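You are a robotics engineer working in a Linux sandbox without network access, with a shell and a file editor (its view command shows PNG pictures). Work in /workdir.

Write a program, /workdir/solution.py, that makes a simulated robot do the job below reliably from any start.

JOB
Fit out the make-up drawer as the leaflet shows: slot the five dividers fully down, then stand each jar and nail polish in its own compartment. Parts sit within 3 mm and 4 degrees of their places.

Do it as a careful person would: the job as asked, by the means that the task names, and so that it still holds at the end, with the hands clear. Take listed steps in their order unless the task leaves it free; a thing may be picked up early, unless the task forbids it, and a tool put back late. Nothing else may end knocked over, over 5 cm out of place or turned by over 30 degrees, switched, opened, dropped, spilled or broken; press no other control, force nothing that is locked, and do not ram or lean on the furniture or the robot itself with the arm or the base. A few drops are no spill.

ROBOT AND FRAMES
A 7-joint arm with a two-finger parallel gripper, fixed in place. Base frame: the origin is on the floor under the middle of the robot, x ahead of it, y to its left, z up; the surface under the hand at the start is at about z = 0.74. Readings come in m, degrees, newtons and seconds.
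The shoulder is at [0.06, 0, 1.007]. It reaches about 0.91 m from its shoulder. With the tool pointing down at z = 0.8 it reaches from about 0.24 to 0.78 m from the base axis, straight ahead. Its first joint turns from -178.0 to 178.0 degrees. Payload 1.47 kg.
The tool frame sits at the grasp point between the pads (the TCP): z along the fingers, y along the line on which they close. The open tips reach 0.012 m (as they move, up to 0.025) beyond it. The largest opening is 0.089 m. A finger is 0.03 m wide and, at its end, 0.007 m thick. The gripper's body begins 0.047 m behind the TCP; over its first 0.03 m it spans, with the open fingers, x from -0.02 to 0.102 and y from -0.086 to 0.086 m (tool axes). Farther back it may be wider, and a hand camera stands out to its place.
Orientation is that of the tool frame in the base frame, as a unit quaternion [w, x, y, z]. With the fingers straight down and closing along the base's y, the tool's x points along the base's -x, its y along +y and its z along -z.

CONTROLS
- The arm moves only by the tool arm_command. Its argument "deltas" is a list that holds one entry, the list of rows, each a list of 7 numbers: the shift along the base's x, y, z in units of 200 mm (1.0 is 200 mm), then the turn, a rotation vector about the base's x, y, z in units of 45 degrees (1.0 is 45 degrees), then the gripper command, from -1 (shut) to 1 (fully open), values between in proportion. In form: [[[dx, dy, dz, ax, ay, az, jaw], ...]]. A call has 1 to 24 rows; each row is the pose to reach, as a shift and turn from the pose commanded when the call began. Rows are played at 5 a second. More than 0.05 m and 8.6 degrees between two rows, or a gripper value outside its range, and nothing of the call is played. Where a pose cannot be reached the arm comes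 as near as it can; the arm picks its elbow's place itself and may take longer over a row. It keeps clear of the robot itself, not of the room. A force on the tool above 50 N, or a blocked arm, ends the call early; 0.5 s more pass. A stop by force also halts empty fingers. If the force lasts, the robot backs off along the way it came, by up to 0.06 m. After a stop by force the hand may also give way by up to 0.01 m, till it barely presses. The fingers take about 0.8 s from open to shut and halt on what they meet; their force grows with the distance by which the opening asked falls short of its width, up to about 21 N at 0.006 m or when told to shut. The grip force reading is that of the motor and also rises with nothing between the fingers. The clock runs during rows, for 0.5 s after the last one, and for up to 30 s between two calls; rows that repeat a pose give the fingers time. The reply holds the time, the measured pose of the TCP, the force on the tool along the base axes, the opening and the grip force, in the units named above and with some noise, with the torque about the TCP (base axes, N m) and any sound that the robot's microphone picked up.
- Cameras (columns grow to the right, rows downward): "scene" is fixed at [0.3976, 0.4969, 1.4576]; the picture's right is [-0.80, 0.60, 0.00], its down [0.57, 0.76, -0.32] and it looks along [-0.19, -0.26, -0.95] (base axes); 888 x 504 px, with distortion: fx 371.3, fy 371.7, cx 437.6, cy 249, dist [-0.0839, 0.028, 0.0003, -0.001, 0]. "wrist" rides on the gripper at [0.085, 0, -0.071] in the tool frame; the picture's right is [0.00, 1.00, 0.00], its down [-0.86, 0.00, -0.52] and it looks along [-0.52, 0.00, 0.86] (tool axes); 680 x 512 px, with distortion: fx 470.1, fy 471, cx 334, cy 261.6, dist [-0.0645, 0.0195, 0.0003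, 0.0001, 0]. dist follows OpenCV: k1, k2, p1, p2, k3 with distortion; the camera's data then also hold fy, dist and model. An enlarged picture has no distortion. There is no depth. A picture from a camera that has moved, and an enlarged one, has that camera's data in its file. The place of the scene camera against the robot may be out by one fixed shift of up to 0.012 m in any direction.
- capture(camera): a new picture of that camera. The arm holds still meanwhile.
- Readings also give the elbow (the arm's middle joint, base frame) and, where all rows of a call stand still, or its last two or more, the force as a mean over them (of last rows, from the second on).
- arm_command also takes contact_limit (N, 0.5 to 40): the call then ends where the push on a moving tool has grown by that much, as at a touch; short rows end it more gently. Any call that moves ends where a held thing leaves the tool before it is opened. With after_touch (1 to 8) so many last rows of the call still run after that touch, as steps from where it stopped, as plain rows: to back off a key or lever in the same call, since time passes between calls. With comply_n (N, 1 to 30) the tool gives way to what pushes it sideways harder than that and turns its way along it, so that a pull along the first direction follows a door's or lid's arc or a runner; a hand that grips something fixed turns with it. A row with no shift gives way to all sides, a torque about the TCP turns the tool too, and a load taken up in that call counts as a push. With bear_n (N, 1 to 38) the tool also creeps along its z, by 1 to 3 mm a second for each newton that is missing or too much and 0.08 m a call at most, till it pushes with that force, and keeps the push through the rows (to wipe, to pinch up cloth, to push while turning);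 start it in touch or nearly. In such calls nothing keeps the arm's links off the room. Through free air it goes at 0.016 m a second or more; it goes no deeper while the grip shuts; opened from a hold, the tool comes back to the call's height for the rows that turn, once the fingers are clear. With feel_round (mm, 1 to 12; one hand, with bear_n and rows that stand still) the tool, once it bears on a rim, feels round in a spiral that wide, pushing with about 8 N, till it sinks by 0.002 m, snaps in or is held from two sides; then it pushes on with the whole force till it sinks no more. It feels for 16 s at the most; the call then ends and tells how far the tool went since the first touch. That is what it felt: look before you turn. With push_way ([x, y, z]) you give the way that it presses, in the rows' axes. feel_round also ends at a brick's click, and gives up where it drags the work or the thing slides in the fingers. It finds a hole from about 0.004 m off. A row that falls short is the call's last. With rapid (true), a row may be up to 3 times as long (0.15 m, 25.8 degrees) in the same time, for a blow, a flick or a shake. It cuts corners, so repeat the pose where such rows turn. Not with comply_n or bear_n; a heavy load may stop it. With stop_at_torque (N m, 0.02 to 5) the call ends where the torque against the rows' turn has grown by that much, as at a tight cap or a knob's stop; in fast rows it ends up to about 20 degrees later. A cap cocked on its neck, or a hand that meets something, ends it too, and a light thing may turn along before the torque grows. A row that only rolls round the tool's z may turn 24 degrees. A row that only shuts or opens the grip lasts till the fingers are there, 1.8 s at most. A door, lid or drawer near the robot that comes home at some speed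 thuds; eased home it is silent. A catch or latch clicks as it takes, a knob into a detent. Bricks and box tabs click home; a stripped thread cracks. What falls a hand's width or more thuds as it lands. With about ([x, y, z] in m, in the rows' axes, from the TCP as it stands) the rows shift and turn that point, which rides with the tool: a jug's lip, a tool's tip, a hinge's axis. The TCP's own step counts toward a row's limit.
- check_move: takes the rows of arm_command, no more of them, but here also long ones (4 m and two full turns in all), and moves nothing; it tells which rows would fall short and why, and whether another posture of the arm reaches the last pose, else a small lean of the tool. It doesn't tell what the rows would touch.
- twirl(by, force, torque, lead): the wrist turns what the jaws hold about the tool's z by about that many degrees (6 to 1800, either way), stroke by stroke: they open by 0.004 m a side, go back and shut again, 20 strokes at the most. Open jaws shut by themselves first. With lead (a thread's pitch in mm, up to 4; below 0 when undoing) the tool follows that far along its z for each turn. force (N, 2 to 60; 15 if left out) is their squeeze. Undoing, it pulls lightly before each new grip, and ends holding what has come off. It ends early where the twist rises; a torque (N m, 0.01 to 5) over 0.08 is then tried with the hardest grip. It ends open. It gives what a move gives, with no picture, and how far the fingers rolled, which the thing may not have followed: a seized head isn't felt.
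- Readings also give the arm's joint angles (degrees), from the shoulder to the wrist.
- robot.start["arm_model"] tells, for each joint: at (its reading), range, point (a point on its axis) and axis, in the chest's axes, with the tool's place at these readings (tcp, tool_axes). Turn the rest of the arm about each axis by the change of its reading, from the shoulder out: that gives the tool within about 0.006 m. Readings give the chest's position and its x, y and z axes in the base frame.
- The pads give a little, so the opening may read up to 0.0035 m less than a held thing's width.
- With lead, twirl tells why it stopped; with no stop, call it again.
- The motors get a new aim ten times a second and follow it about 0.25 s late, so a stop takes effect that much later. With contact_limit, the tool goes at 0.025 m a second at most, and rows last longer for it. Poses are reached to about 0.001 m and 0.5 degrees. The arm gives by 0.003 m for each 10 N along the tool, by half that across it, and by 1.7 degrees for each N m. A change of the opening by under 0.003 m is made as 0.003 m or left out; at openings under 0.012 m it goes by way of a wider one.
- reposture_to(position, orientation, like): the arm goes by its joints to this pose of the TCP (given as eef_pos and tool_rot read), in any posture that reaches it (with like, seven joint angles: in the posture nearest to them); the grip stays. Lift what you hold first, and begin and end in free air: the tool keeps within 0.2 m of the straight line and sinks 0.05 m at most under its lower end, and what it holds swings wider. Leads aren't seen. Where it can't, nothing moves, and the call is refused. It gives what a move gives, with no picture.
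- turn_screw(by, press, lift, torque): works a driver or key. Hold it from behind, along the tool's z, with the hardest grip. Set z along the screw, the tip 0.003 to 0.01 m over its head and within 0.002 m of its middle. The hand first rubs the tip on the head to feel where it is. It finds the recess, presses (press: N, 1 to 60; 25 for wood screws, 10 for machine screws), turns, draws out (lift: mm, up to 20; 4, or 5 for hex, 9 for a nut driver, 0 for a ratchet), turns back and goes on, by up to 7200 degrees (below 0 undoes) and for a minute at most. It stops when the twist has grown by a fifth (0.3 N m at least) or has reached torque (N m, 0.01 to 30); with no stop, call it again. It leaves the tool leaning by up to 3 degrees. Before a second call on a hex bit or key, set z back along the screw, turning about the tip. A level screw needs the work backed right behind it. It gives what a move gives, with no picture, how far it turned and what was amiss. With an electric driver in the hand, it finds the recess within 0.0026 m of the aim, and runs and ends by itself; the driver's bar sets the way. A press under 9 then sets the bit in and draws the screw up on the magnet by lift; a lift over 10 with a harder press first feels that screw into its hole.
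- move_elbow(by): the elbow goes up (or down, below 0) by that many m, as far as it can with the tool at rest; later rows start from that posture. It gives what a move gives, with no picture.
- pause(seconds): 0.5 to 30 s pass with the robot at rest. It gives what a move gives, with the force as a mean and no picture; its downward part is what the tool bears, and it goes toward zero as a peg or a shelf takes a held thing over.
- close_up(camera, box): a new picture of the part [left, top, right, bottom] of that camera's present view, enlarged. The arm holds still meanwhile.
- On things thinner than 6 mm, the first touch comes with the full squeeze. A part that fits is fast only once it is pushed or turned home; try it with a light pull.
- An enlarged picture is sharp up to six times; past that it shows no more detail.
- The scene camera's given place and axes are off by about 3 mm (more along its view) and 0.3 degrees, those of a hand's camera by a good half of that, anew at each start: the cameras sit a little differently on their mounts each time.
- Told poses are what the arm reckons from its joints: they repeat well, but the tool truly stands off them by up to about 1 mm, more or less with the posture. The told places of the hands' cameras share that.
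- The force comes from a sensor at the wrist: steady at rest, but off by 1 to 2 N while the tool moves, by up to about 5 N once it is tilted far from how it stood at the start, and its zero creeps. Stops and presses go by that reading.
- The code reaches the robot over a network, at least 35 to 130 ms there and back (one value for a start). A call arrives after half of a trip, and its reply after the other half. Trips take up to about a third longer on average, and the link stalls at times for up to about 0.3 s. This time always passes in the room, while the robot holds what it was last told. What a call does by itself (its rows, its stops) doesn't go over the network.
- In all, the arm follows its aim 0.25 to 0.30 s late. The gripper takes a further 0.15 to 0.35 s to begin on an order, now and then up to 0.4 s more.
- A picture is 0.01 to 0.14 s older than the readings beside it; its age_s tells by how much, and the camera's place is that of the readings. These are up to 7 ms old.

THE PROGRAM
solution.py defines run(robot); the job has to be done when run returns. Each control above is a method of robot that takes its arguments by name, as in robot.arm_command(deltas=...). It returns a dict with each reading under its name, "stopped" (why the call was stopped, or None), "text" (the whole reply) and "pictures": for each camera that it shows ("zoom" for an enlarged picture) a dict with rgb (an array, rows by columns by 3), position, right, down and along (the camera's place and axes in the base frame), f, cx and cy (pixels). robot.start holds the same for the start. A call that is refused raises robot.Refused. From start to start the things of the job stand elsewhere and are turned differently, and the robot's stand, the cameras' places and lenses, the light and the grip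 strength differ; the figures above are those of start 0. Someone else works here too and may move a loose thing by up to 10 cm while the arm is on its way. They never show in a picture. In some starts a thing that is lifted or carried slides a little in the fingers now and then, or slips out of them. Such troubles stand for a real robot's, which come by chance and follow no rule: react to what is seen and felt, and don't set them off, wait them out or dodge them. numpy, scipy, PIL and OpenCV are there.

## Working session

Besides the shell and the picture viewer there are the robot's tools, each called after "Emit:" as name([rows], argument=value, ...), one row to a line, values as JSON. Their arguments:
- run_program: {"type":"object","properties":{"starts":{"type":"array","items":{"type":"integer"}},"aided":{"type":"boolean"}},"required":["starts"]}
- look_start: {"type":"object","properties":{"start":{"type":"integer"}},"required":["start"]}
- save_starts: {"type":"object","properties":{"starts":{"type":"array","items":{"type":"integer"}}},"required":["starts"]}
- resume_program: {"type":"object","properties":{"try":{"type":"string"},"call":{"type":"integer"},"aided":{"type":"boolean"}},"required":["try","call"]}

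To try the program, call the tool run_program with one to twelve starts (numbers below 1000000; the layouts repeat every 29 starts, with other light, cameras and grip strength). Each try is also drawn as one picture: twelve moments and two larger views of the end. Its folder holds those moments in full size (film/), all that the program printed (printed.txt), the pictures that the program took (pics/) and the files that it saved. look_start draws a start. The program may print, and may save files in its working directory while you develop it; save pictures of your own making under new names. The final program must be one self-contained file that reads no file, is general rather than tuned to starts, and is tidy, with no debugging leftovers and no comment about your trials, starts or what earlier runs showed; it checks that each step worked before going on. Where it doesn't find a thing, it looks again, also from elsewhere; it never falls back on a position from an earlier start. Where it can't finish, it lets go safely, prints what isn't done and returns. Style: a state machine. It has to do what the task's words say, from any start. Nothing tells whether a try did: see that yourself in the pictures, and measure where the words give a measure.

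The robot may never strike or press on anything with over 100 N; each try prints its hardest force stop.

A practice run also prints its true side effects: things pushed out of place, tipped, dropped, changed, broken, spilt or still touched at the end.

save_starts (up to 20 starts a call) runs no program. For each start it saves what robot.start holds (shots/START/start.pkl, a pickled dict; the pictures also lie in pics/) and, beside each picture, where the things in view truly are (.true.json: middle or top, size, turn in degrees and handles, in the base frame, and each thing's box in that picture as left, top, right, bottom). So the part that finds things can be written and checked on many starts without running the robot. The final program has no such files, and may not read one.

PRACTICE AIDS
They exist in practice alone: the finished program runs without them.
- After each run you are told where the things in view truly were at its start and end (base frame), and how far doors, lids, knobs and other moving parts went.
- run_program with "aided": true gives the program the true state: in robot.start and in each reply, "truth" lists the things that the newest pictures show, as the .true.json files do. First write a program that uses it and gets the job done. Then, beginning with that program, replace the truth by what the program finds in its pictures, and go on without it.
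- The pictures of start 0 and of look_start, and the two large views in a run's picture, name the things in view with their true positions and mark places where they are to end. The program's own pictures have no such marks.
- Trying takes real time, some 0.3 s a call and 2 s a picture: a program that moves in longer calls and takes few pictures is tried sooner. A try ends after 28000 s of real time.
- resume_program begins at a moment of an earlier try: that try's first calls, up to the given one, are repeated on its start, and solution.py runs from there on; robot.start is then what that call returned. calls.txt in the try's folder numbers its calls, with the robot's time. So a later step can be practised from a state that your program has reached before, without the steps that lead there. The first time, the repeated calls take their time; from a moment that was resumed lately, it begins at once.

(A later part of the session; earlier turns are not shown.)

View /workdir/dev/m0.png

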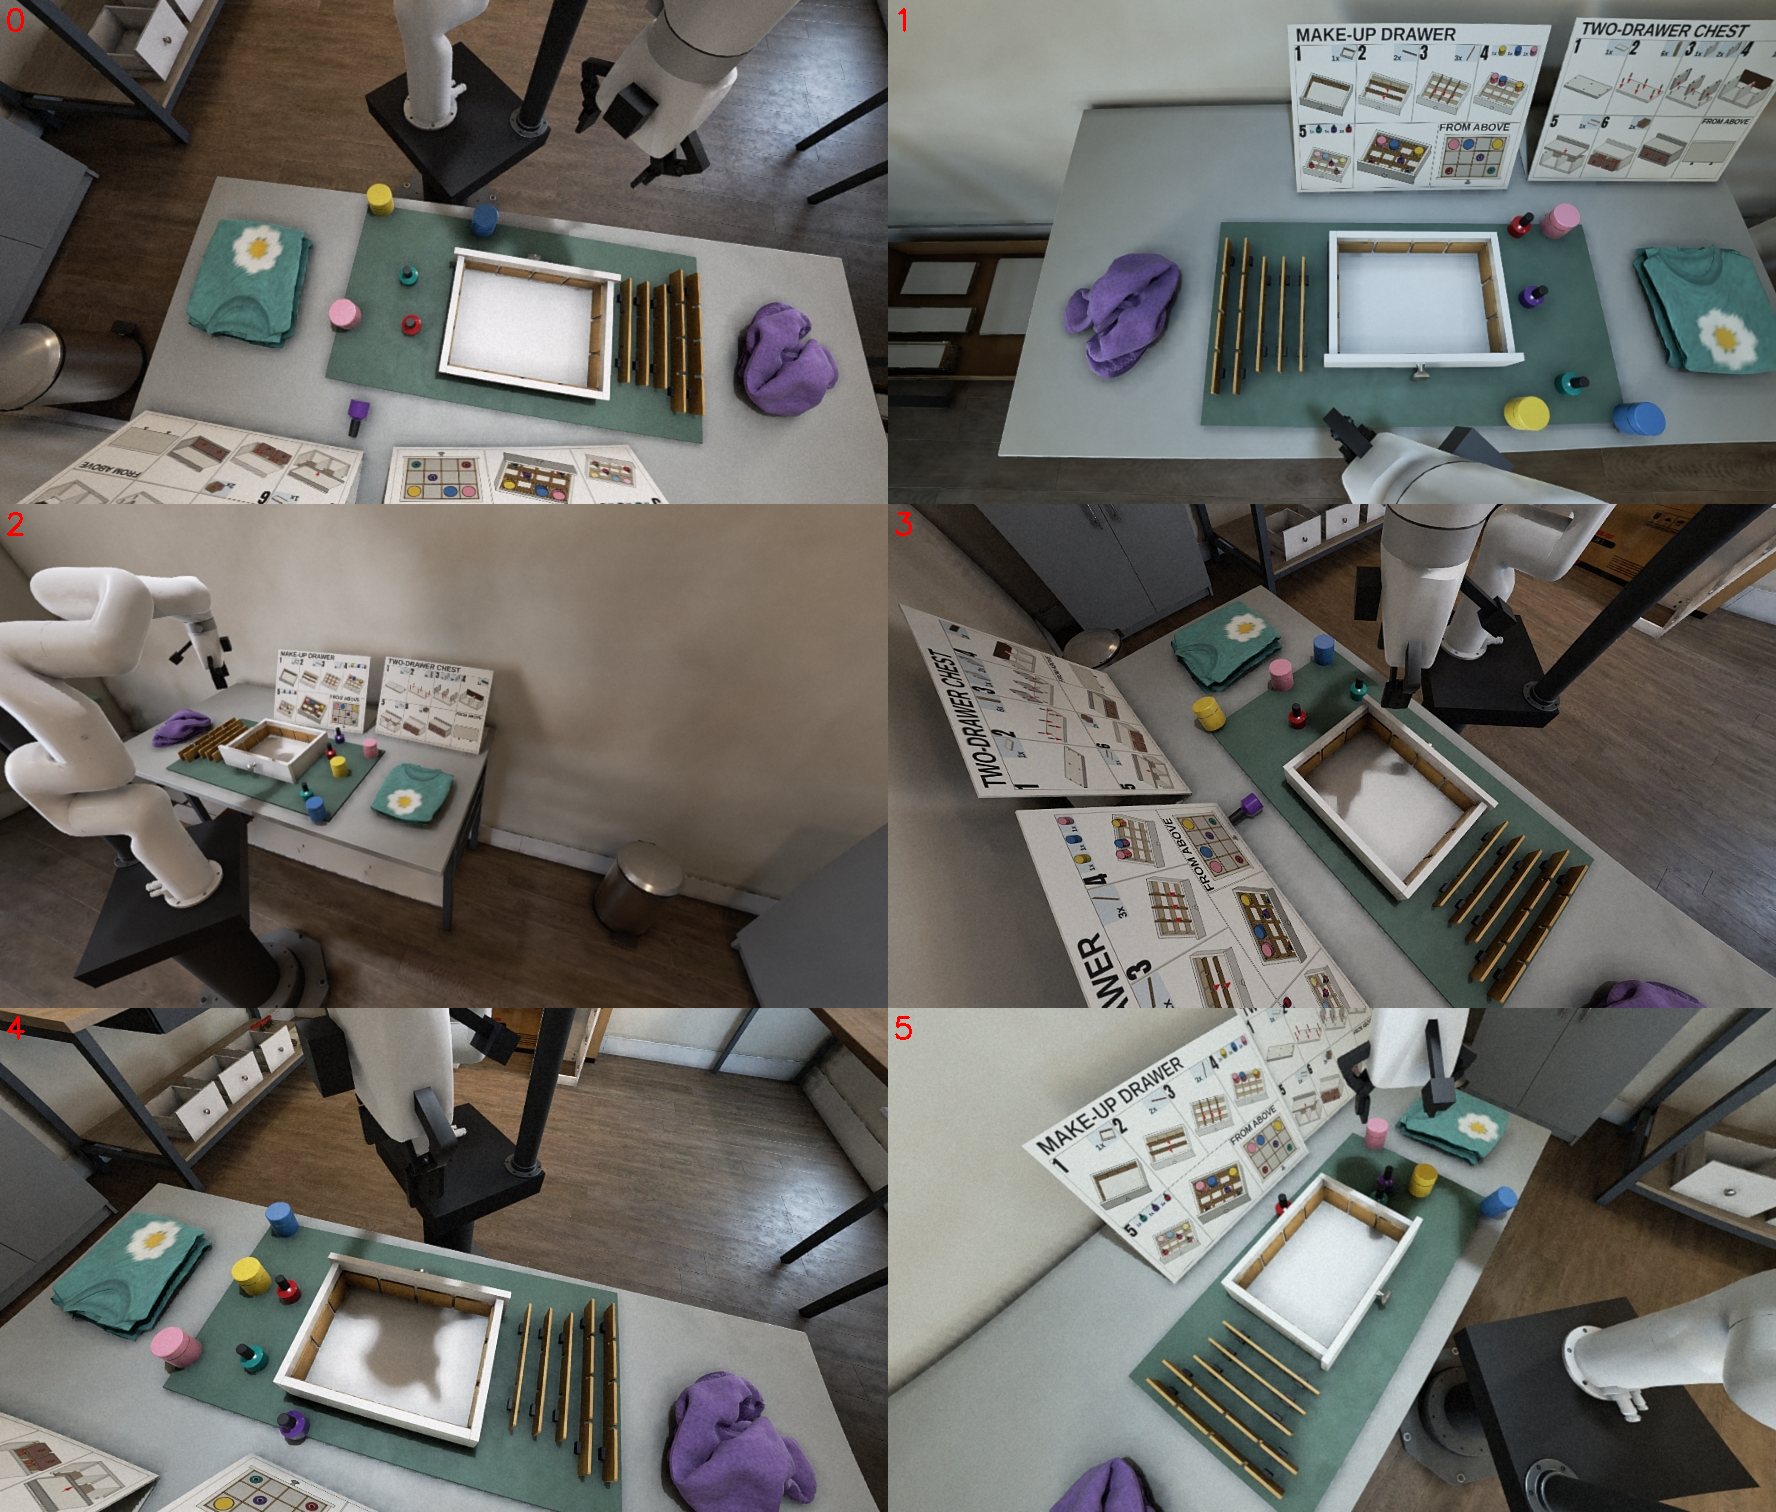

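View /workdir/dev/m1.png

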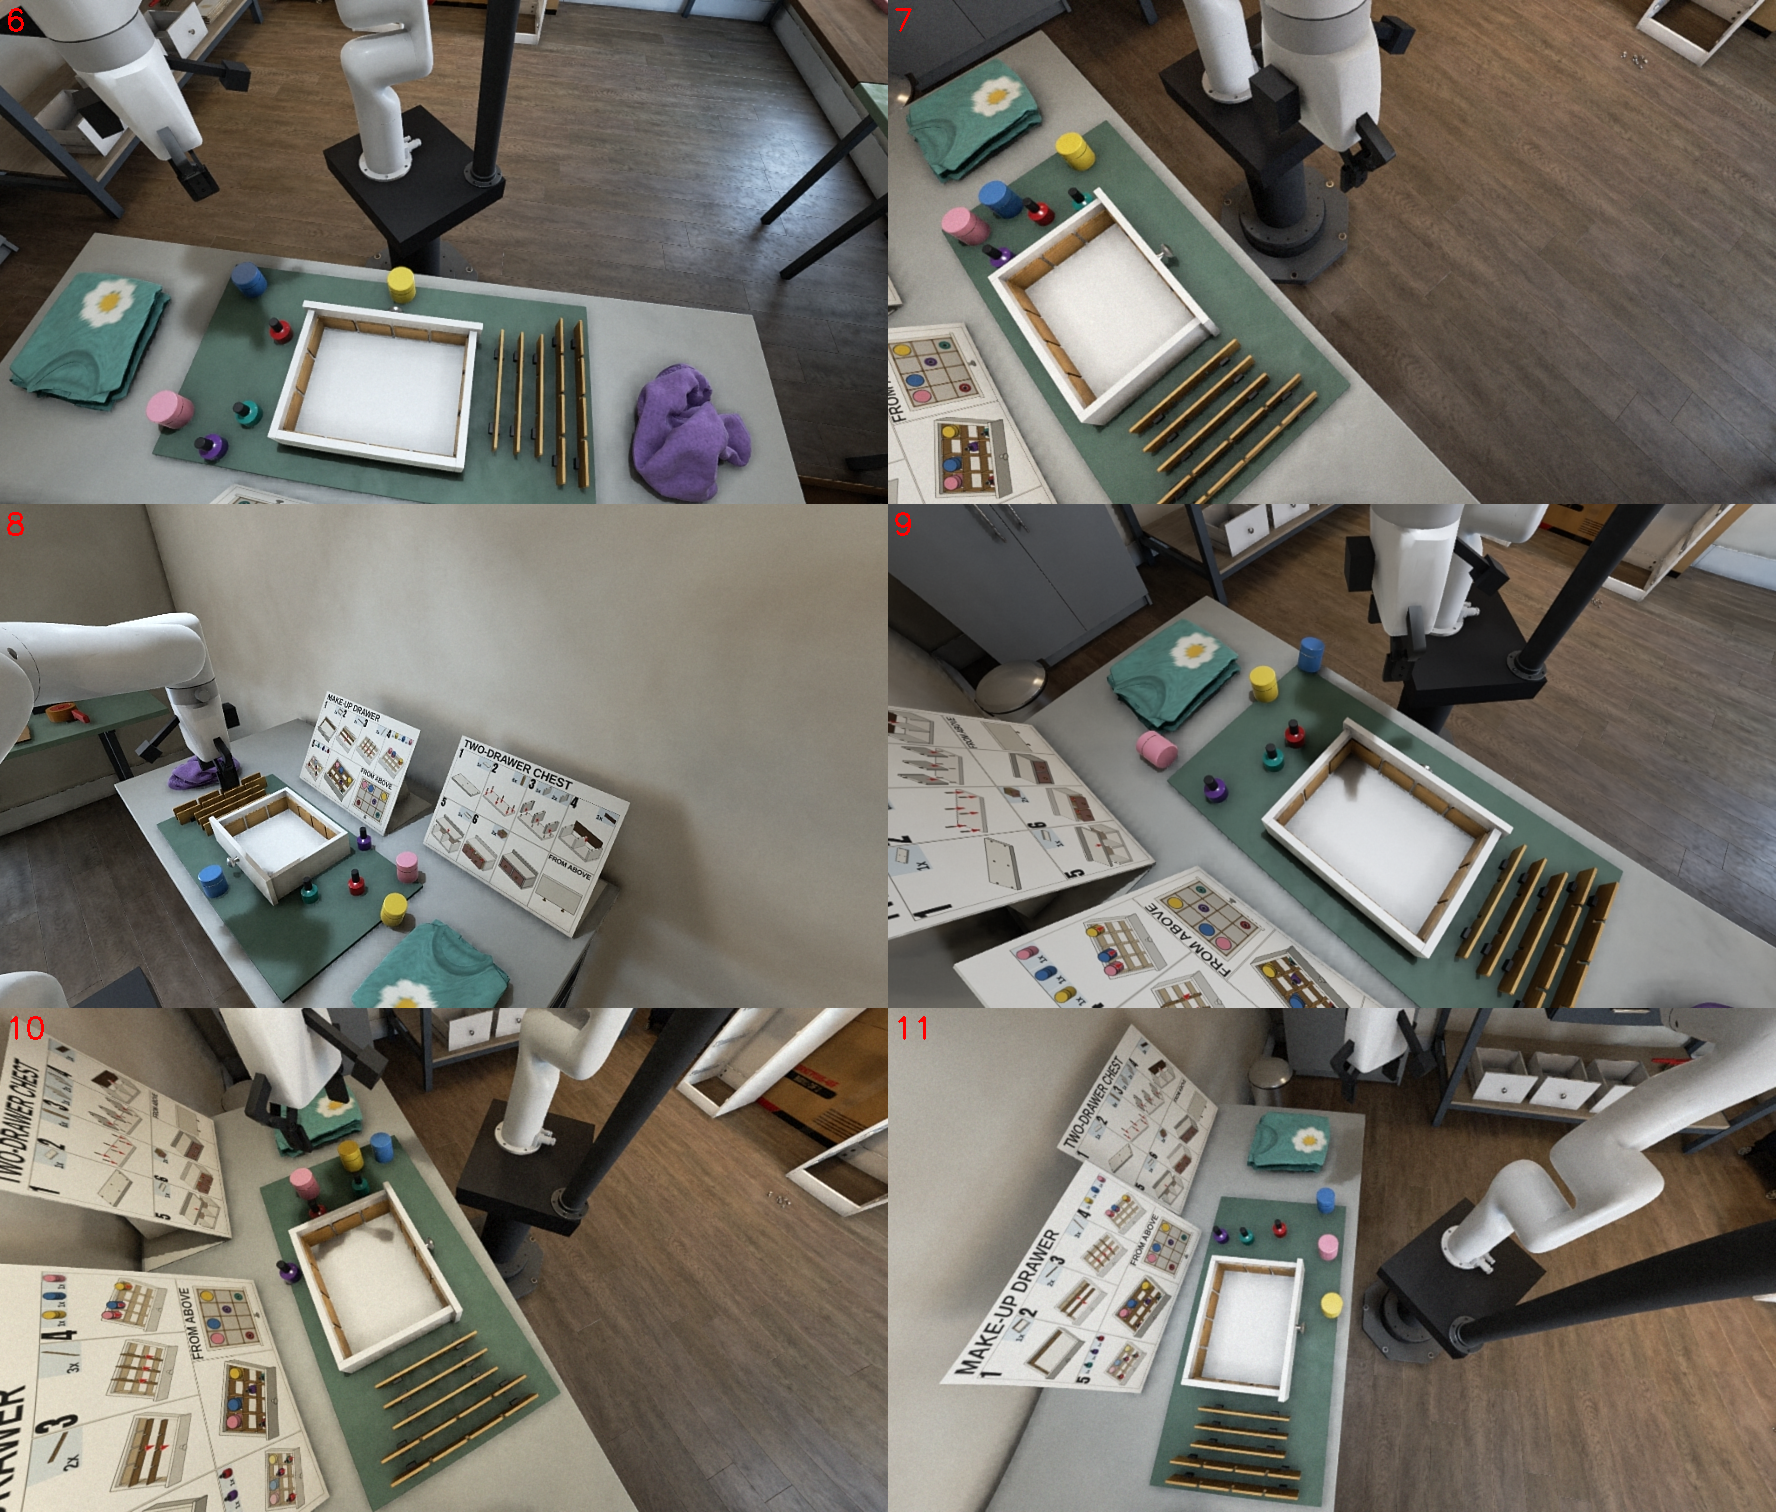

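```bash
cd /workdir && python3 -c "
import pickle,json,numpy as np
for s in range(29):
    t=json.load(open(f'shots/{s}/pics/000_scene.true.json'))['things']
    dr=[x for x in t if x['name']=='make-up drawer'][0]
    a=np.radians(dr['yaw']);R=np.array([[np.cos(a),np.sin(a)],[-np.sin(a),np.cos(a)]])
    print('---',s,dr['centre'],dr['yaw'])
    o=[]
    for x in t:
        if x is dr: continue
        l=R@(np.array(x['centre'][:2])-dr['centre'][:2])
        n=x['name']
        if 'divider' in n: o.append('%s(%d,%d,%d)'%(n[0].upper(),l[0]*1e3,l[1]*1e3,x['yaw']-dr['yaw']))
        elif 'jar' in n or 'polish' in n: o.append('%s(%d,%d,z%d%s r%d)'%(n[:4],l[0]*1e3,l[1]*1e3,x['centre'][2]*1e3,' TILT%d'%x['tilt'] if x['tilt'] else '',np.hypot(x['centre'][0]-.06,x['centre'][1])*1e3))
        else: o.append('%s(%d,%d,%s)'%(n,l[0]*1e3,l[1]*1e3,x['size']))
    print(' '.join(o))
"
```

```text
--- 0 [0.214, 0.509, 0.788] -47.0
L(-325,-10,90) L(-291,-10,90) S(-257,-10,90) S(-223,-10,90) S(-189,-10,90) pink(331,53,z777 r517) blue(103,-178,z777 r324) yell(319,-185,z777 r279) red (207,48,z779 r511) purp(272,227,z758 TILT90 r687) teal(231,-42,z779 r419) green work board(0,-9,[0.7, 0.36, 0.023])
--- 1 [0.286, 0.518, 0.788] -46.0
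L(-324,-10,90) L(-290,-10,90) S(-257,-10,90) S(-222,-10,90) S(-188,-9,90) pink(287,162,z777 r688) blue(348,-184,z777 r362) yell(165,-172,z777 r353) red (212,155,z779 r678) purp(212,19,z779 r542) teal(251,-128,z779 r395) green work board(0,-9,[0.7, 0.36, 0.023])
--- 2 [0.292, 0.442, 0.788] -45.0
L(-324,-9,90) L(-290,-9,90) S(-256,-9,90) S(-222,-9,90) S(-189,-9,90) pink(315,125,z777 r625) blue(311,-185,z777 r333) yell(267,0,z777 r490) red (188,65,z779 r543) purp(162,161,z779 r637) teal(237,-135,z779 r352) green work board(0,-9,[0.7, 0.36, 0.023]) drawer leaflet(-4,319,[0.42, 0.193, 0.265])
--- 3 [0.29, 0.431, 0.788] -45.0
L(-325,-9,90) L(-291,-9,90) S(-257,-9,90) S(-223,-9,90) S(-189,-9,90) pink(339,-25,z777 r483) blue(333,-148,z777 r372) yell(362,150,z774 TILT20 r656) red (232,17,z779 r493) purp(148,216,z757 TILT90 r683) teal(198,-129,z779 r342) green work board(0,-9,[0.7, 0.36, 0.023]) drawer leaflet(-4,350,[0.42, 0.193, 0.265])
--- 4 [0.344, 0.436, 0.788] -43.0
L(-325,-7,90) L(-291,-8,90) S(-257,-7,90) S(-223,-8,90) S(-189,-8,90) pink(344,108,z777 r671) blue(307,-177,z777 r399) yell(294,-42,z777 r513) red (222,-36,z779 r494) purp(110,160,z779 r673) teal(219,88,z779 r615) green work board(0,-9,[0.7, 0.36, 0.023])
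--- 5 [0.305, 0.439, 0.788] -44.0
L(-324,-10,90) L(-291,-10,90) S(-256,-10,90) S(-223,-10,90) S(-189,-10,90) pink(346,106,z777 r631) blue(327,-206,z773 TILT16 r342) yell(280,-47,z777 r464) red (54,151,z779 r642) purp(239,18,z779 r516) teal(186,7,z779 r496) green work board(0,-9,[0.7, 0.36, 0.023]) drawer leaflet(24,321,[0.42, 0.193, 0.265]) folded teal t-shirt(527,-26,[0.215, 0.244, 0.021])
--- 6 [0.346, 0.443, 0.788] -45.0
L(-324,-12,90) L(-290,-12,90) S(-256,-12,90) S(-222,-11,90) S(-188,-11,90) pink(330,106,z777 r659) blue(292,-141,z777 r415) yell(2,-172,z777 r359) red (200,-55,z779 r469) purp(244,147,z779 r675) teal(207,88,z779 r611) green work board(0,-9,[0.7, 0.36, 0.023])
--- 7 [0.498, 0.262, 0.788] -89.0
L(-325,-7,90) L(-291,-6,90) S(-257,-7,90) S(-223,-8,90) S(-189,-7,90) pink(294,118,z777 r562) blue(298,46,z777 r491) yell(293,-106,z777 r338) red (232,9,z779 r452) purp(198,101,z779 r546) teal(192,-59,z779 r388)
--- 8 [0.51, 0.3, 0.788] -90.0
L(-325,-9,90) L(-291,-9,90) S(-257,-9,90) S(-223,-9,90) S(-189,-9,90) pink(304,165,z777 r615) blue(15,-164,z777 r403) yell(365,64,z773 TILT18 r519) red (250,57,z779 r510) purp(152,160,z779 r627) teal(192,-27,z779 r436) green work board(0,-10,[0.7, 0.36, 0.023])
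--- 9 [0.29, 0.502, 0.788] -45.0
L(-325,-9,90) L(-291,-9,90) S(-257,-9,90) S(-223,-9,90) S(-189,-9,90) pink(402,142,z764 TILT90 r692) blue(326,-205,z774 TILT18 r340) yell(344,-84,z777 r459) red (223,-38,z779 r480) purp(256,126,z779 r647) teal(219,21,z779 r540) green work board(0,-9,[0.7, 0.36, 0.023])
--- 10 [0.234, 0.488, 0.788] -42.0
L(-324,-10,90) L(-290,-10,90) S(-256,-10,90) S(-222,-10,90) S(-188,-10,90) pink(275,63,z777 r548) blue(292,-134,z777 r357) yell(304,-58,z777 r434) red (193,62,z779 r541) purp(86,156,z779 r645) teal(218,-46,z779 r432) green work board(0,-9,[0.7, 0.36, 0.023])
--- 11 [0.234, 0.551, 0.788] -44.0
L(-325,-8,90) L(-290,-8,90) S(-256,-8,90) S(-223,-8,90) S(-188,-8,90) pink(205,-151,z777 r369) blue(343,-132,z777 r394) yell(59,-173,z777 r396) red (250,-19,z779 r498) purp(218,132,z779 r651) teal(221,63,z779 r581) folded teal t-shirt(557,-5,[0.215, 0.244, 0.021])
--- 12 [0.354, 0.377, 0.788] -46.0
L(-325,-11,90) L(-291,-10,90) S(-256,-10,90) S(-223,-10,90) S(-189,-10,90) pink(289,-204,z773 TILT18 r348) blue(401,33,z764 TILT90 r607) yell(400,125,z764 TILT90 r684) red (237,159,z779 r655) purp(225,-60,z779 r442) teal(240,10,z779 r514) green work board(0,-9,[0.7, 0.36, 0.023])
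--- 13 [0.271, 0.46, 0.788] -47.0
L(-325,-10,90) L(-291,-10,90) S(-257,-10,90) S(-223,-10,90) S(-189,-10,90) pink(310,112,z777 r592) blue(336,-163,z777 r337) yell(335,-32,z777 r458) red (217,40,z779 r509) purp(215,150,z779 r618) teal(222,-31,z779 r437) folded teal t-shirt(516,10,[0.215, 0.244, 0.021]) folded teal t-shirt(511,19,[0.215, 0.244, 0.021])
--- 14 [0.263, 0.523, 0.788] -45.0
L(-325,-7,90) L(-291,-8,90) S(-257,-8,90) S(-223,-8,90) S(-189,-8,90) pink(263,96,z777 r611) blue(291,-70,z777 r447) yell(227,-169,z777 r343) red (190,44,z779 r559) purp(111,167,z779 r690) teal(200,-57,z779 r456) folded teal t-shirt(516,3,[0.215, 0.244, 0.021])
--- 15 [0.207, 0.511, 0.788] -43.0
L(-325,-7,90) L(-290,-8,90) S(-257,-8,90) S(-223,-8,90) S(-188,-8,90) pink(290,41,z777 r517) blue(363,-190,z774 TILT19 r308) yell(340,136,z777 r618) red (227,139,z779 r613) purp(191,5,z779 r481) teal(236,-47,z779 r426) green work board(0,-9,[0.7, 0.36, 0.023])
--- 16 [0.352, 0.37, 0.788] -46.0
L(-325,-8,90) L(-290,-8,90) S(-257,-8,90) S(-222,-8,90) S(-189,-8,90) pink(315,-143,z777 r410) blue(181,-173,z777 r316) yell(66,-165,z777 r301) red (259,152,z779 r649) purp(186,-90,z779 r396) teal(237,-9,z779 r489) green work board(0,-9,[0.7, 0.36, 0.023]) drawer leaflet(-10,302,[0.42, 0.193, 0.265])
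--- 17 [0.311, 0.486, 0.788] -47.0
L(-325,-11,90) L(-291,-11,90) S(-256,-11,90) S(-223,-10,90) S(-189,-10,90) pink(367,84,z773 TILT16 r626) blue(327,-127,z777 r413) yell(325,6,z777 r540) red (53,156,z779 r684) purp(202,136,z779 r651) teal(217,-111,z779 r405) green work board(0,-9,[0.7, 0.36, 0.023])
--- 18 [0.331, 0.457, 0.788] -45.0
L(-324,-12,90) L(-290,-12,90) S(-257,-11,90) S(-223,-11,90) S(-188,-10,90) pink(336,86,z777 r635) blue(342,-103,z777 r462) yell(265,-18,z777 r514) red (227,74,z779 r597) purp(207,214,z757 TILT90 r732) teal(200,-118,z779 r401) green work board(0,-9,[0.7, 0.36, 0.023])
--- 19 [0.232, 0.504, 0.788] -45.0
L(-325,-9,90) L(-291,-9,90) S(-257,-9,90) S(-222,-9,90) S(-188,-9,90) pink(342,141,z777 r628) blue(84,-166,z777 r346) yell(298,-179,z777 r305) red (214,24,z779 r502) purp(204,143,z779 r622) teal(218,-62,z779 r415) folded teal t-shirt(525,-10,[0.215, 0.244, 0.021]) folded teal t-shirt(521,-2,[0.215, 0.244, 0.021]) green work board(0,-9,[0.7, 0.36, 0.023]) chest leaflet(452,357,[0.42, 0.193, 0.265])
--- 20 [0.283, 0.429, 0.788] -46.0
L(-325,-9,90) L(-291,-10,90) S(-257,-10,90) S(-223,-9,90) S(-189,-10,90) pink(300,183,z774 TILT20 r658) blue(312,-138,z777 r356) yell(363,-62,z774 TILT19 r448) red (237,24,z779 r490) purp(209,-67,z779 r394) teal(93,213,z757 TILT90 r674) green work board(0,-9,[0.7, 0.36, 0.023]) drawer leaflet(12,335,[0.42, 0.193, 0.265])
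--- 21 [0.197, 0.534, 0.788] -44.0
L(-325,-8,90) L(-291,-9,90) S(-257,-8,90) S(-223,-8,90) S(-189,-9,90) pink(308,167,z777 r647) blue(362,-116,z774 TILT19 r373) yell(365,62,z774 TILT18 r549) red (207,144,z779 r627) purp(134,158,z779 r652) teal(250,-125,z779 r354) green work board(0,-9,[0.7, 0.36, 0.023]) drawer leaflet(57,341,[0.42, 0.193, 0.265])
--- 22 [0.37, 0.483, 0.788] -47.0
L(-324,-12,90) L(-290,-10,90) S(-256,-11,90) S(-222,-11,90) S(-187,-10,90) pink(261,184,z774 TILT20 r750) blue(92,-161,z777 r397) yell(322,54,z777 r636) red (234,-5,z779 r558) purp(186,85,z779 r643) teal(212,-115,z779 r445)
--- 23 [0.184, 0.538, 0.788] -46.0
L(-325,-9,90) L(-291,-9,90) S(-256,-9,90) S(-223,-9,90) S(-188,-9,90) pink(268,122,z777 r586) blue(300,-144,z777 r318) yell(343,-44,z777 r420) red (180,220,z757 TILT90 r693) purp(187,12,z779 r488) teal(240,-65,z779 r401) folded teal t-shirt(533,7,[0.215, 0.244, 0.021]) folded teal t-shirt(527,16,[0.215, 0.244, 0.021])
--- 24 [0.255, 0.467, 0.788] -45.0
L(-324,-10,90) L(-290,-10,90) S(-256,-10,90) S(-222,-10,90) S(-188,-10,90) pink(337,0,z777 r490) blue(342,-107,z777 r390) yell(363,-188,z774 TILT20 r328) red (255,-110,z779 r363) purp(127,165,z779 r636) teal(45,161,z779 r646) green work board(0,-10,[0.7, 0.36, 0.023]) folded teal t-shirt(532,0,[0.215, 0.244, 0.021]) folded teal t-shirt(528,7,[0.215, 0.244, 0.021])
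--- 25 [0.216, 0.506, 0.788] -42.0
L(-324,-7,90) L(-290,-7,90) S(-256,-7,90) S(-222,-8,90) S(-188,-8,90) pink(312,9,z777 r498) blue(338,-99,z777 r397) yell(287,-180,z777 r307) red (212,40,z779 r521) purp(64,158,z779 r658) teal(188,-98,z779 r383) folded teal t-shirt(537,-28,[0.215, 0.244, 0.021]) folded teal t-shirt(533,-20,[0.215, 0.244, 0.021])
--- 26 [0.336, 0.458, 0.788] -44.0Traceback (most recent call last):
  File "<string>", line 15, in <module>
    else: o.append('%s(%d,%d,%s)'%(n,l[0]*1e3,l[1]*1e3,x['size']))
                                                       ~^^^^^^^^
KeyError: 'size'
```

View /workdir/dev/m2.png

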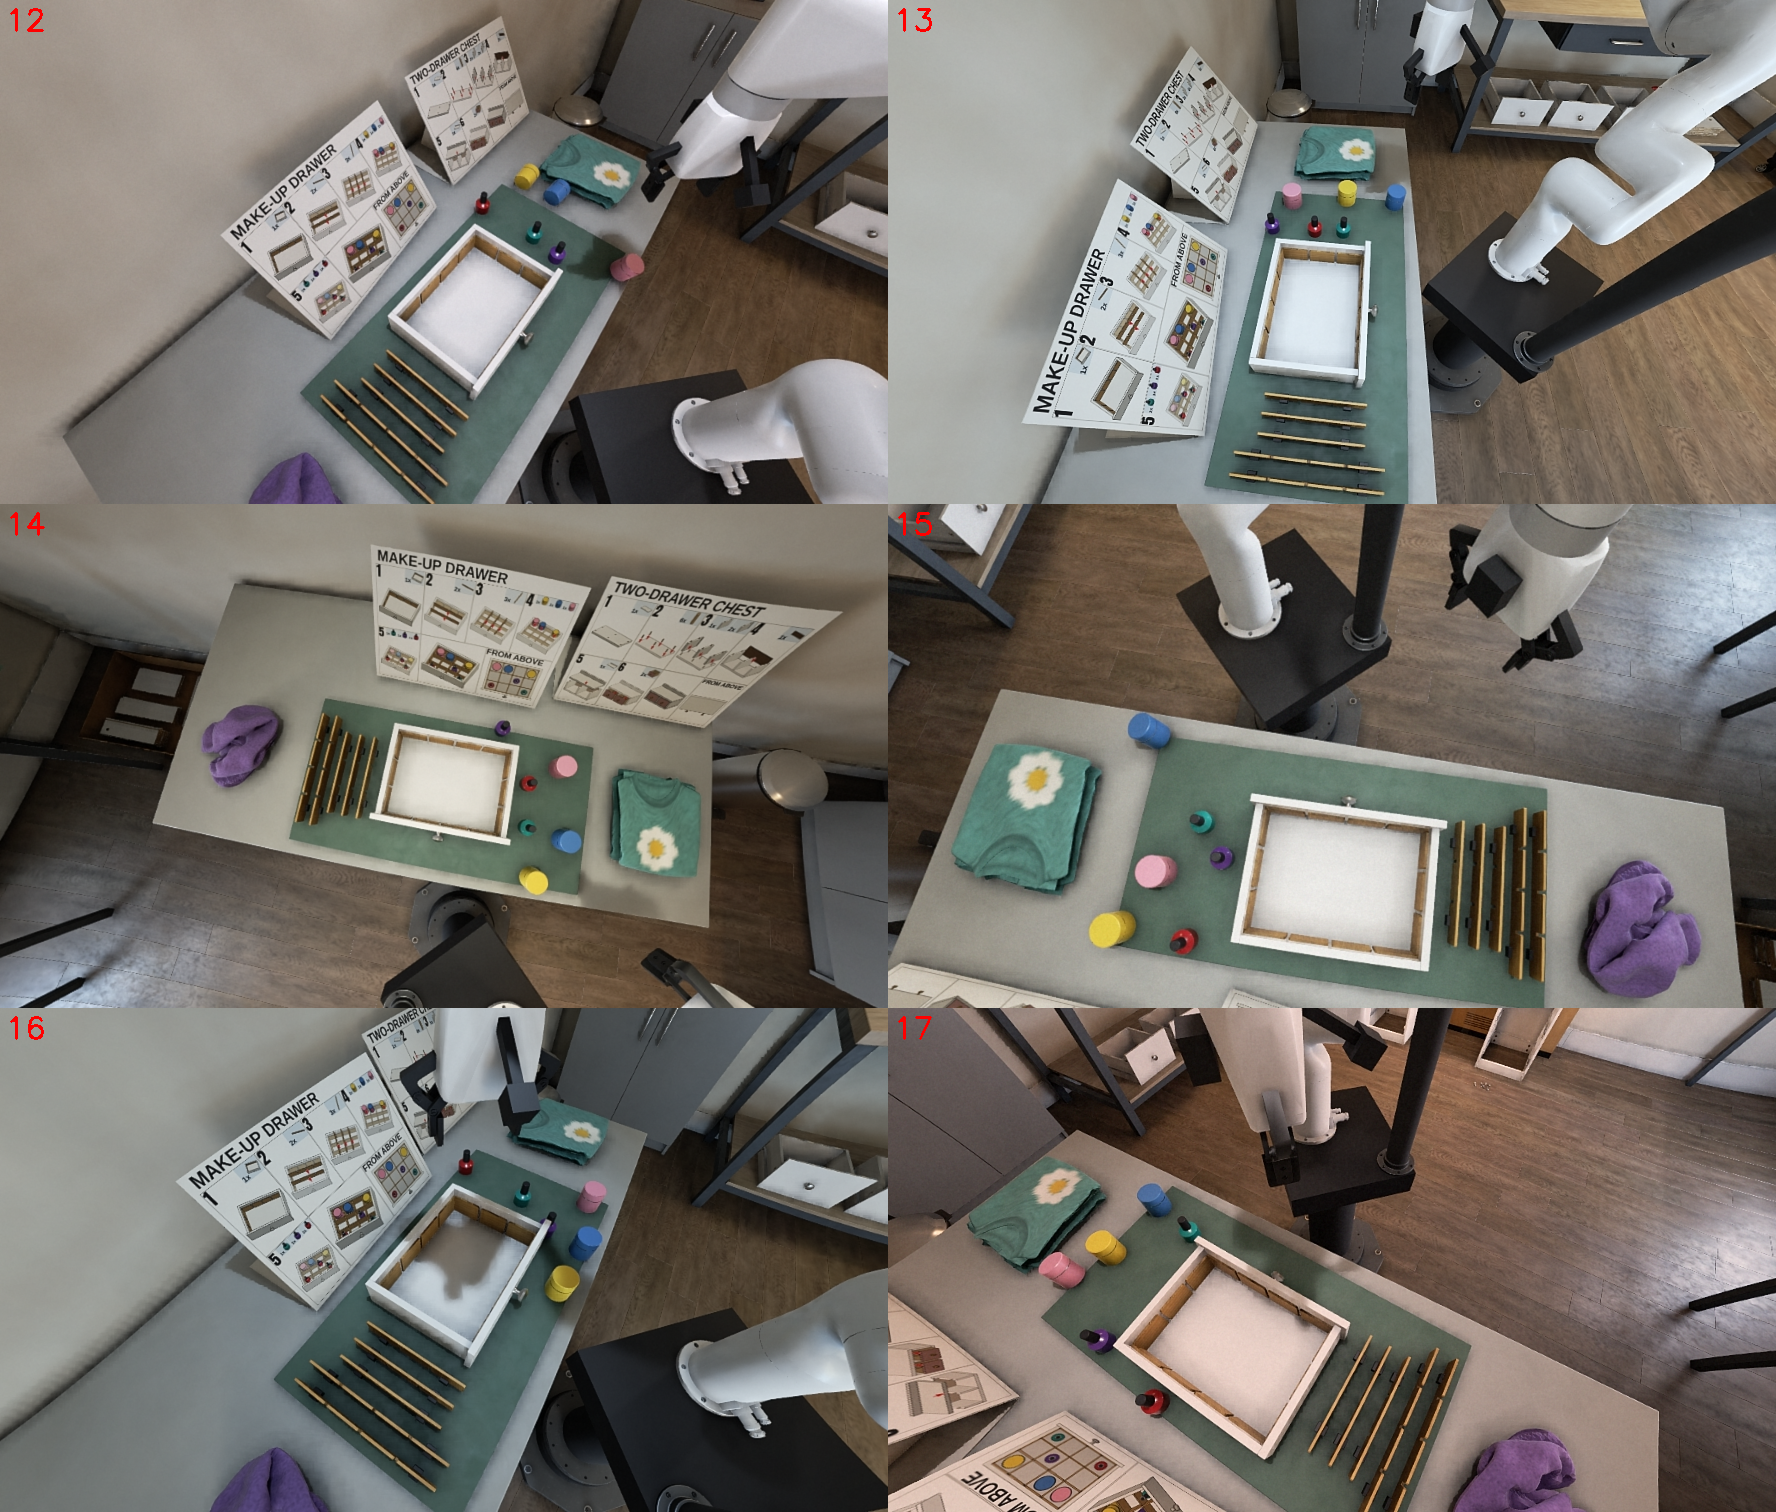

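View /workdir/dev/m3.png

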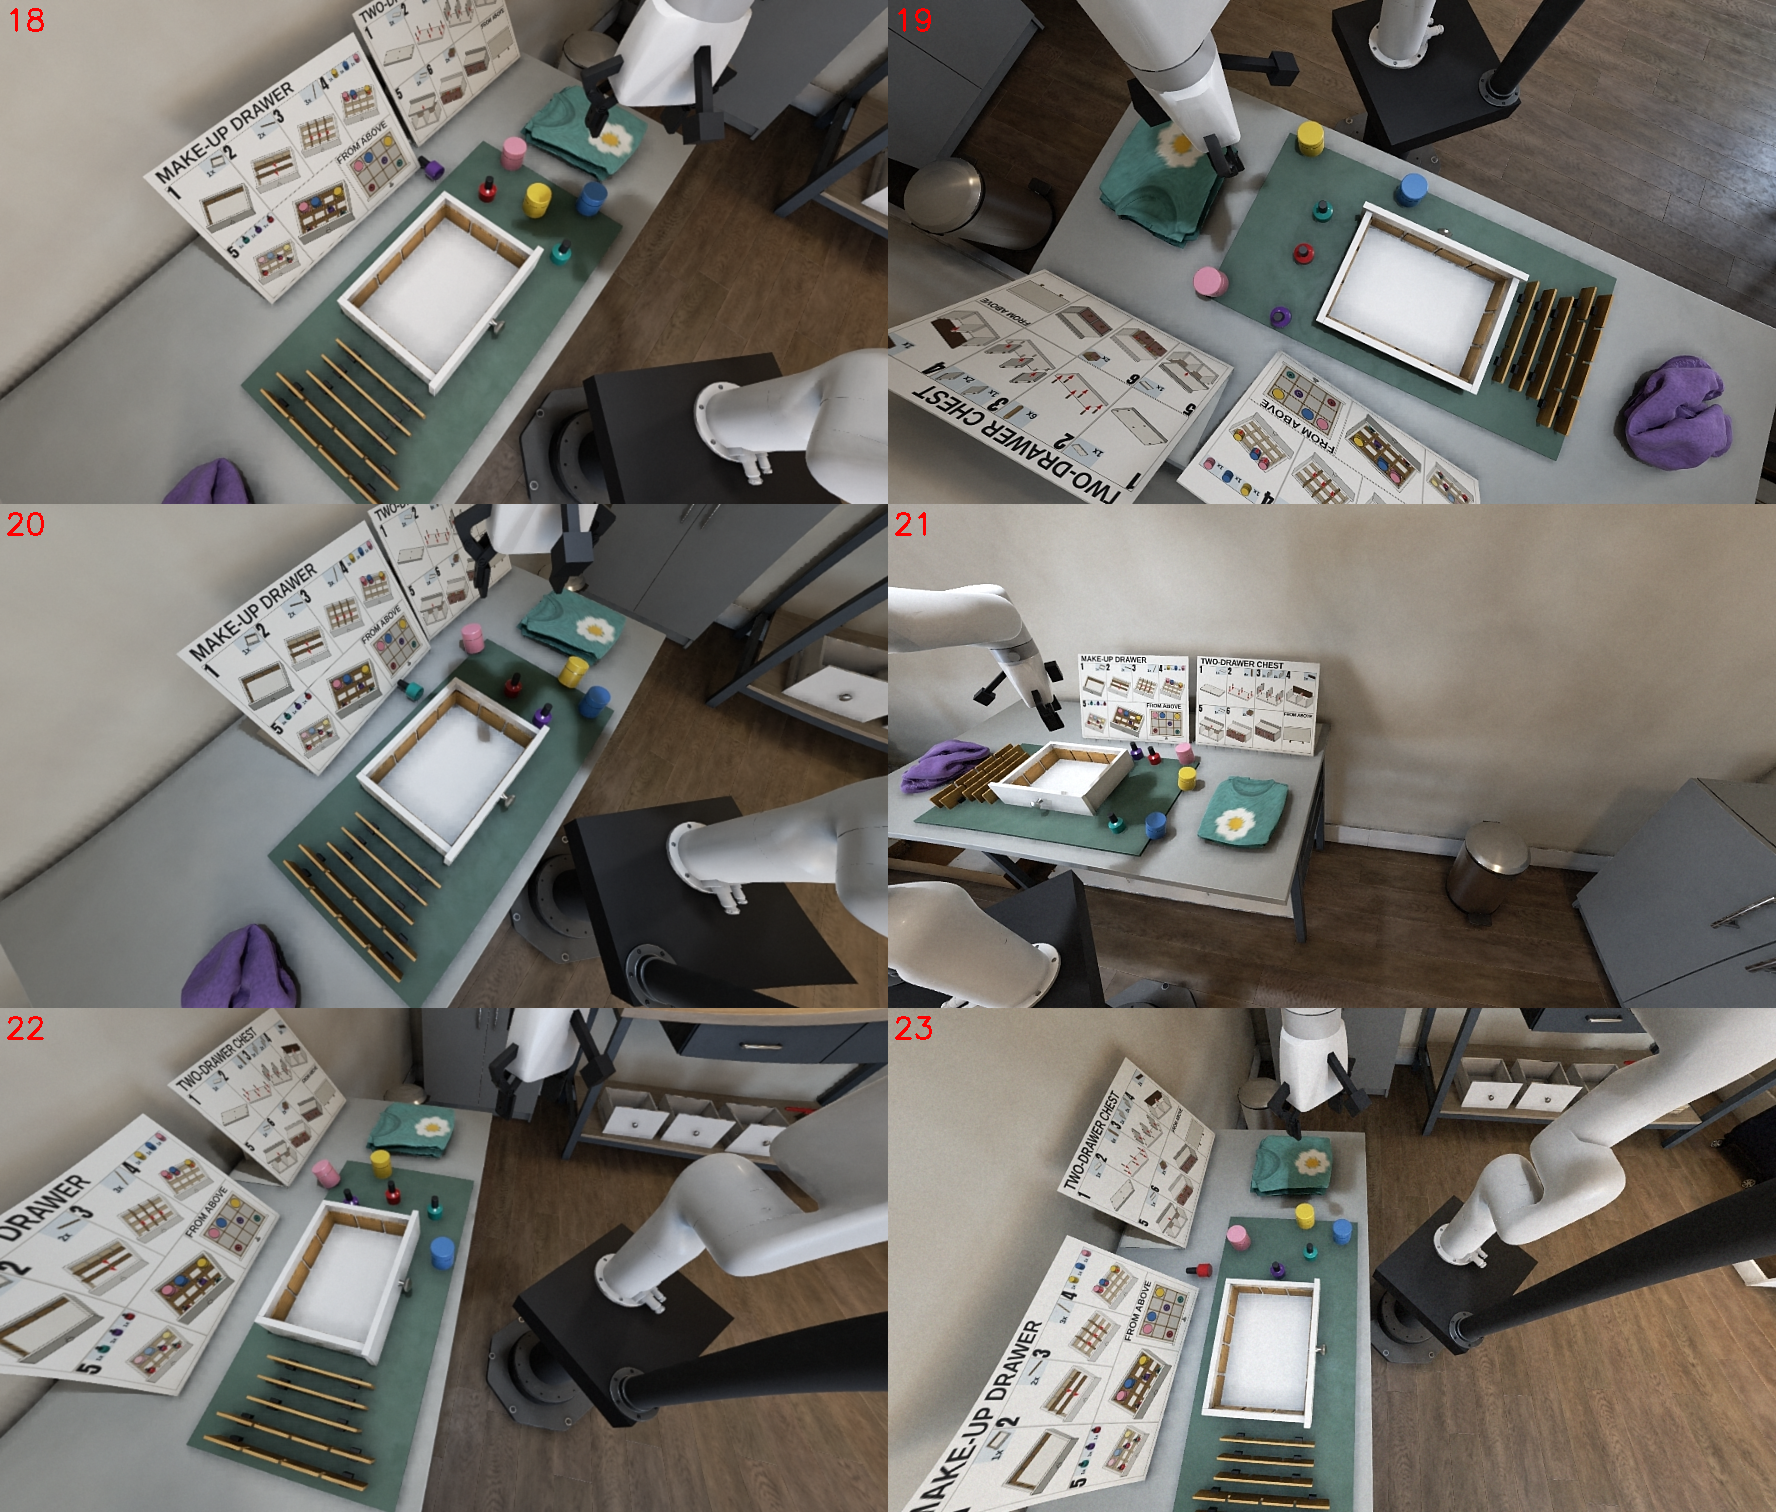

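View /workdir/dev/m4.png

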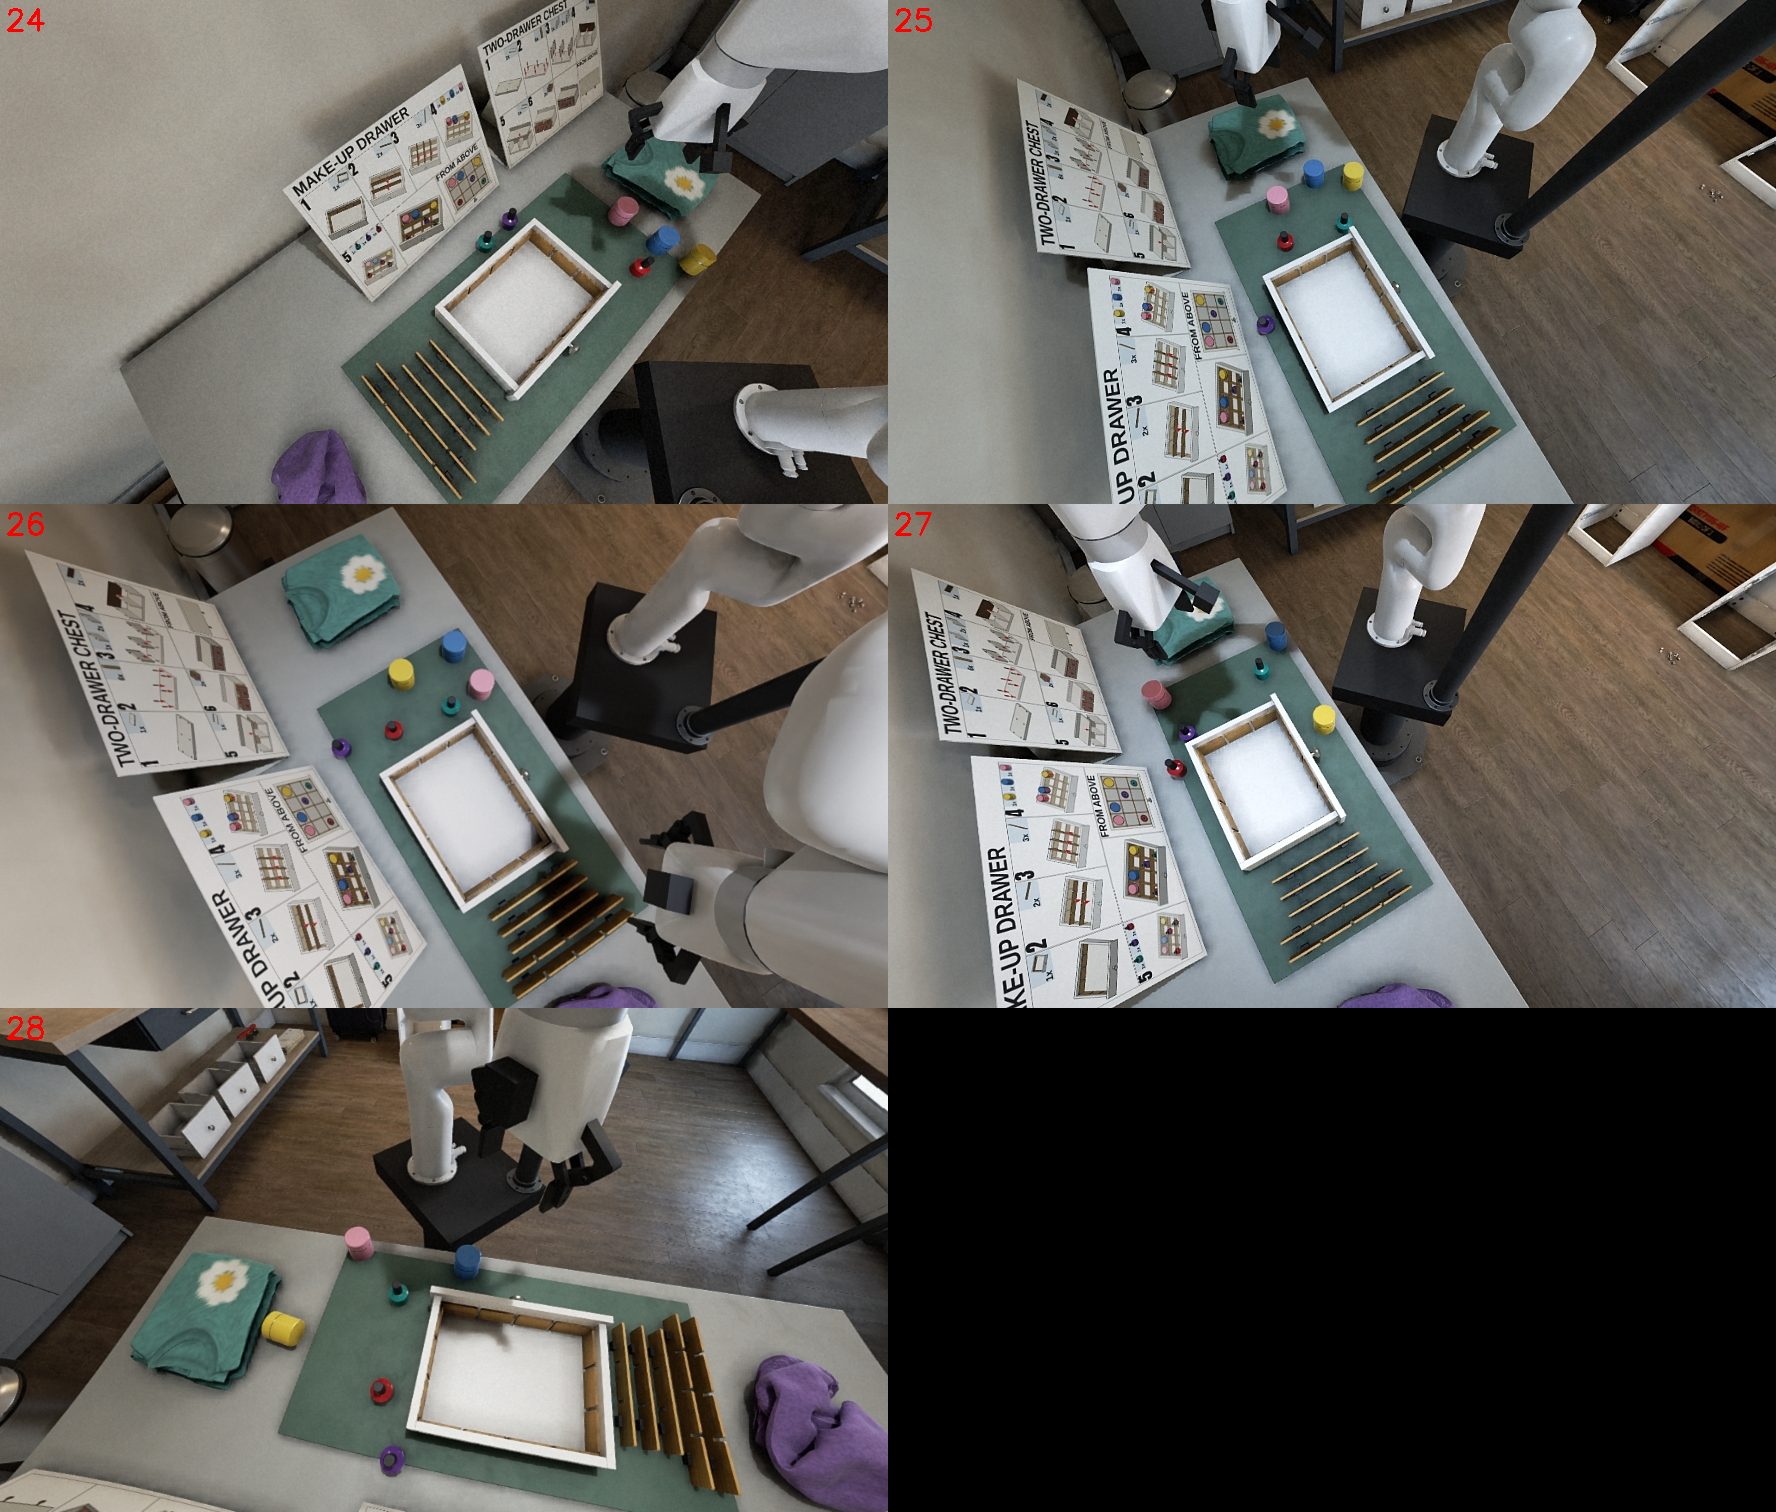

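```bash
cd /workdir && cat > dev/lib0.py <<'E'
import numpy as np, cv2, pickle, json
from scipy.spatial.transform import Rotation as Rot
def q2R(q): return Rot.from_quat([q[1],q[2],q[3],q[0]]).as_matrix()
def R2q(R):
    q=Rot.from_matrix(R).as_quat(); return [float(q[3]),float(q[0]),float(q[1]),float(q[2])]
def frame(x,z):
    z=np.array(z,float);z/=np.linalg.norm(z);x=np.array(x,float);x=x-z*(x@z);x/=np.linalg.norm(x)
    return np.column_stack([x,np.cross(z,x),z])
class A:
    def __init__(s,robot):
        s.r=robot;s.last=robot.start;s.jaw=1.0;s.n=0
    @property
    def p(s): return np.array(s.last['eef_pos'])
    @property
    def R(s): return q2R(s.last['tool_rot'])
    def move(s,p,R=None,jaw=None,step=0.04,**kw):
        if jaw is not None: s.jaw=jaw
        p=np.array(p,float)
        R=s.R if R is None else R
        while True:
            d=p-s.p; w=Rot.from_matrix(R@s.R.T).as_rotvec()
            n=max(1,int(np.ceil(max(np.linalg.norm(d)/step,np.degrees(np.linalg.norm(w))/7))))
            m=min(n,23)
            rows=[list(d*k/n/0.2)+list(np.degrees(w)*k/n/45)+[s.jaw] for k in range(1,m+1)]
            rows.append(rows[-1])
            s.last=s.r.arm_command(deltas=[[[float(v) for v in r] for r in rows]],**kw)
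            if m==n or s.last['stopped']: break
        return s.last
    def shot(s,name,cam='wrist',box=None):
        r=s.r.capture(camera=cam) if box is None else s.r.close_up(camera=cam,box=box)
        pic=r['pictures'][cam if box is None else 'zoom']
        pickle.dump(r,open(name+'.pkl','wb'))
        cv2.imwrite(name+'.png',pic['rgb'][:,:,::-1])
        return r
E
cat dev/lib0.py > solution.py; cat >> solution.py <<'E'
def run(robot):
    a=A(robot)
    T=robot.start['truth']
    print(T)
    th=T if isinstance(T,list) else T['things']
    dr=[x for x in th if x['name']=='make-up drawer'][0]
    y=np.radians(dr['yaw']);u=np.array([np.cos(y),np.sin(y),0]);v=np.array([-u[1],u[0],0]);Z=np.array([0,0,1.])
    c=np.array(dr['centre']);c[2]=0
    r=a.shot('leaf','scene',[400,20,660,200])
    print(r.keys(),r['text'],{k:v for k,v in r['pictures']['zoom'].items() if k!='rgb'},r['pictures']['zoom']['rgb'].shape)
    r=a.shot('leaf2','scene',[545,120,630,195])
    def look(name,tgt,h,xdir,tilt=31):
        # camera looks straight down at tgt
        t=np.radians(tilt)
        z=-Z*np.cos(t)+xdir*np.sin(t)
        R=frame(xdir,z)
        p=tgt+Z*h-R@np.array([0.085,0,-0.071])
        r=a.move(p,R)
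        print(name,p,r['text'],list(r['pictures']))
        return a.shot(name)
    look('over',c+Z*0.75,0.42,-v)
    look('near',c+Z*0.75,0.27,-v)
    a.shot('nearz1','wrist',[0,60,340,316])
    a.shot('nearz2','wrist',[340,60,680,316])
    look('rack',c-u*0.25+Z*0.75,0.27,-v)
    look('rack2',c-u*0.25-v*0.1+Z*0.75,0.25,-v,0)
    a.shot('scene2','scene')
    look('items',c+u*0.27+Z*0.75,0.42,-v)
E
```

```text
(no output)
```

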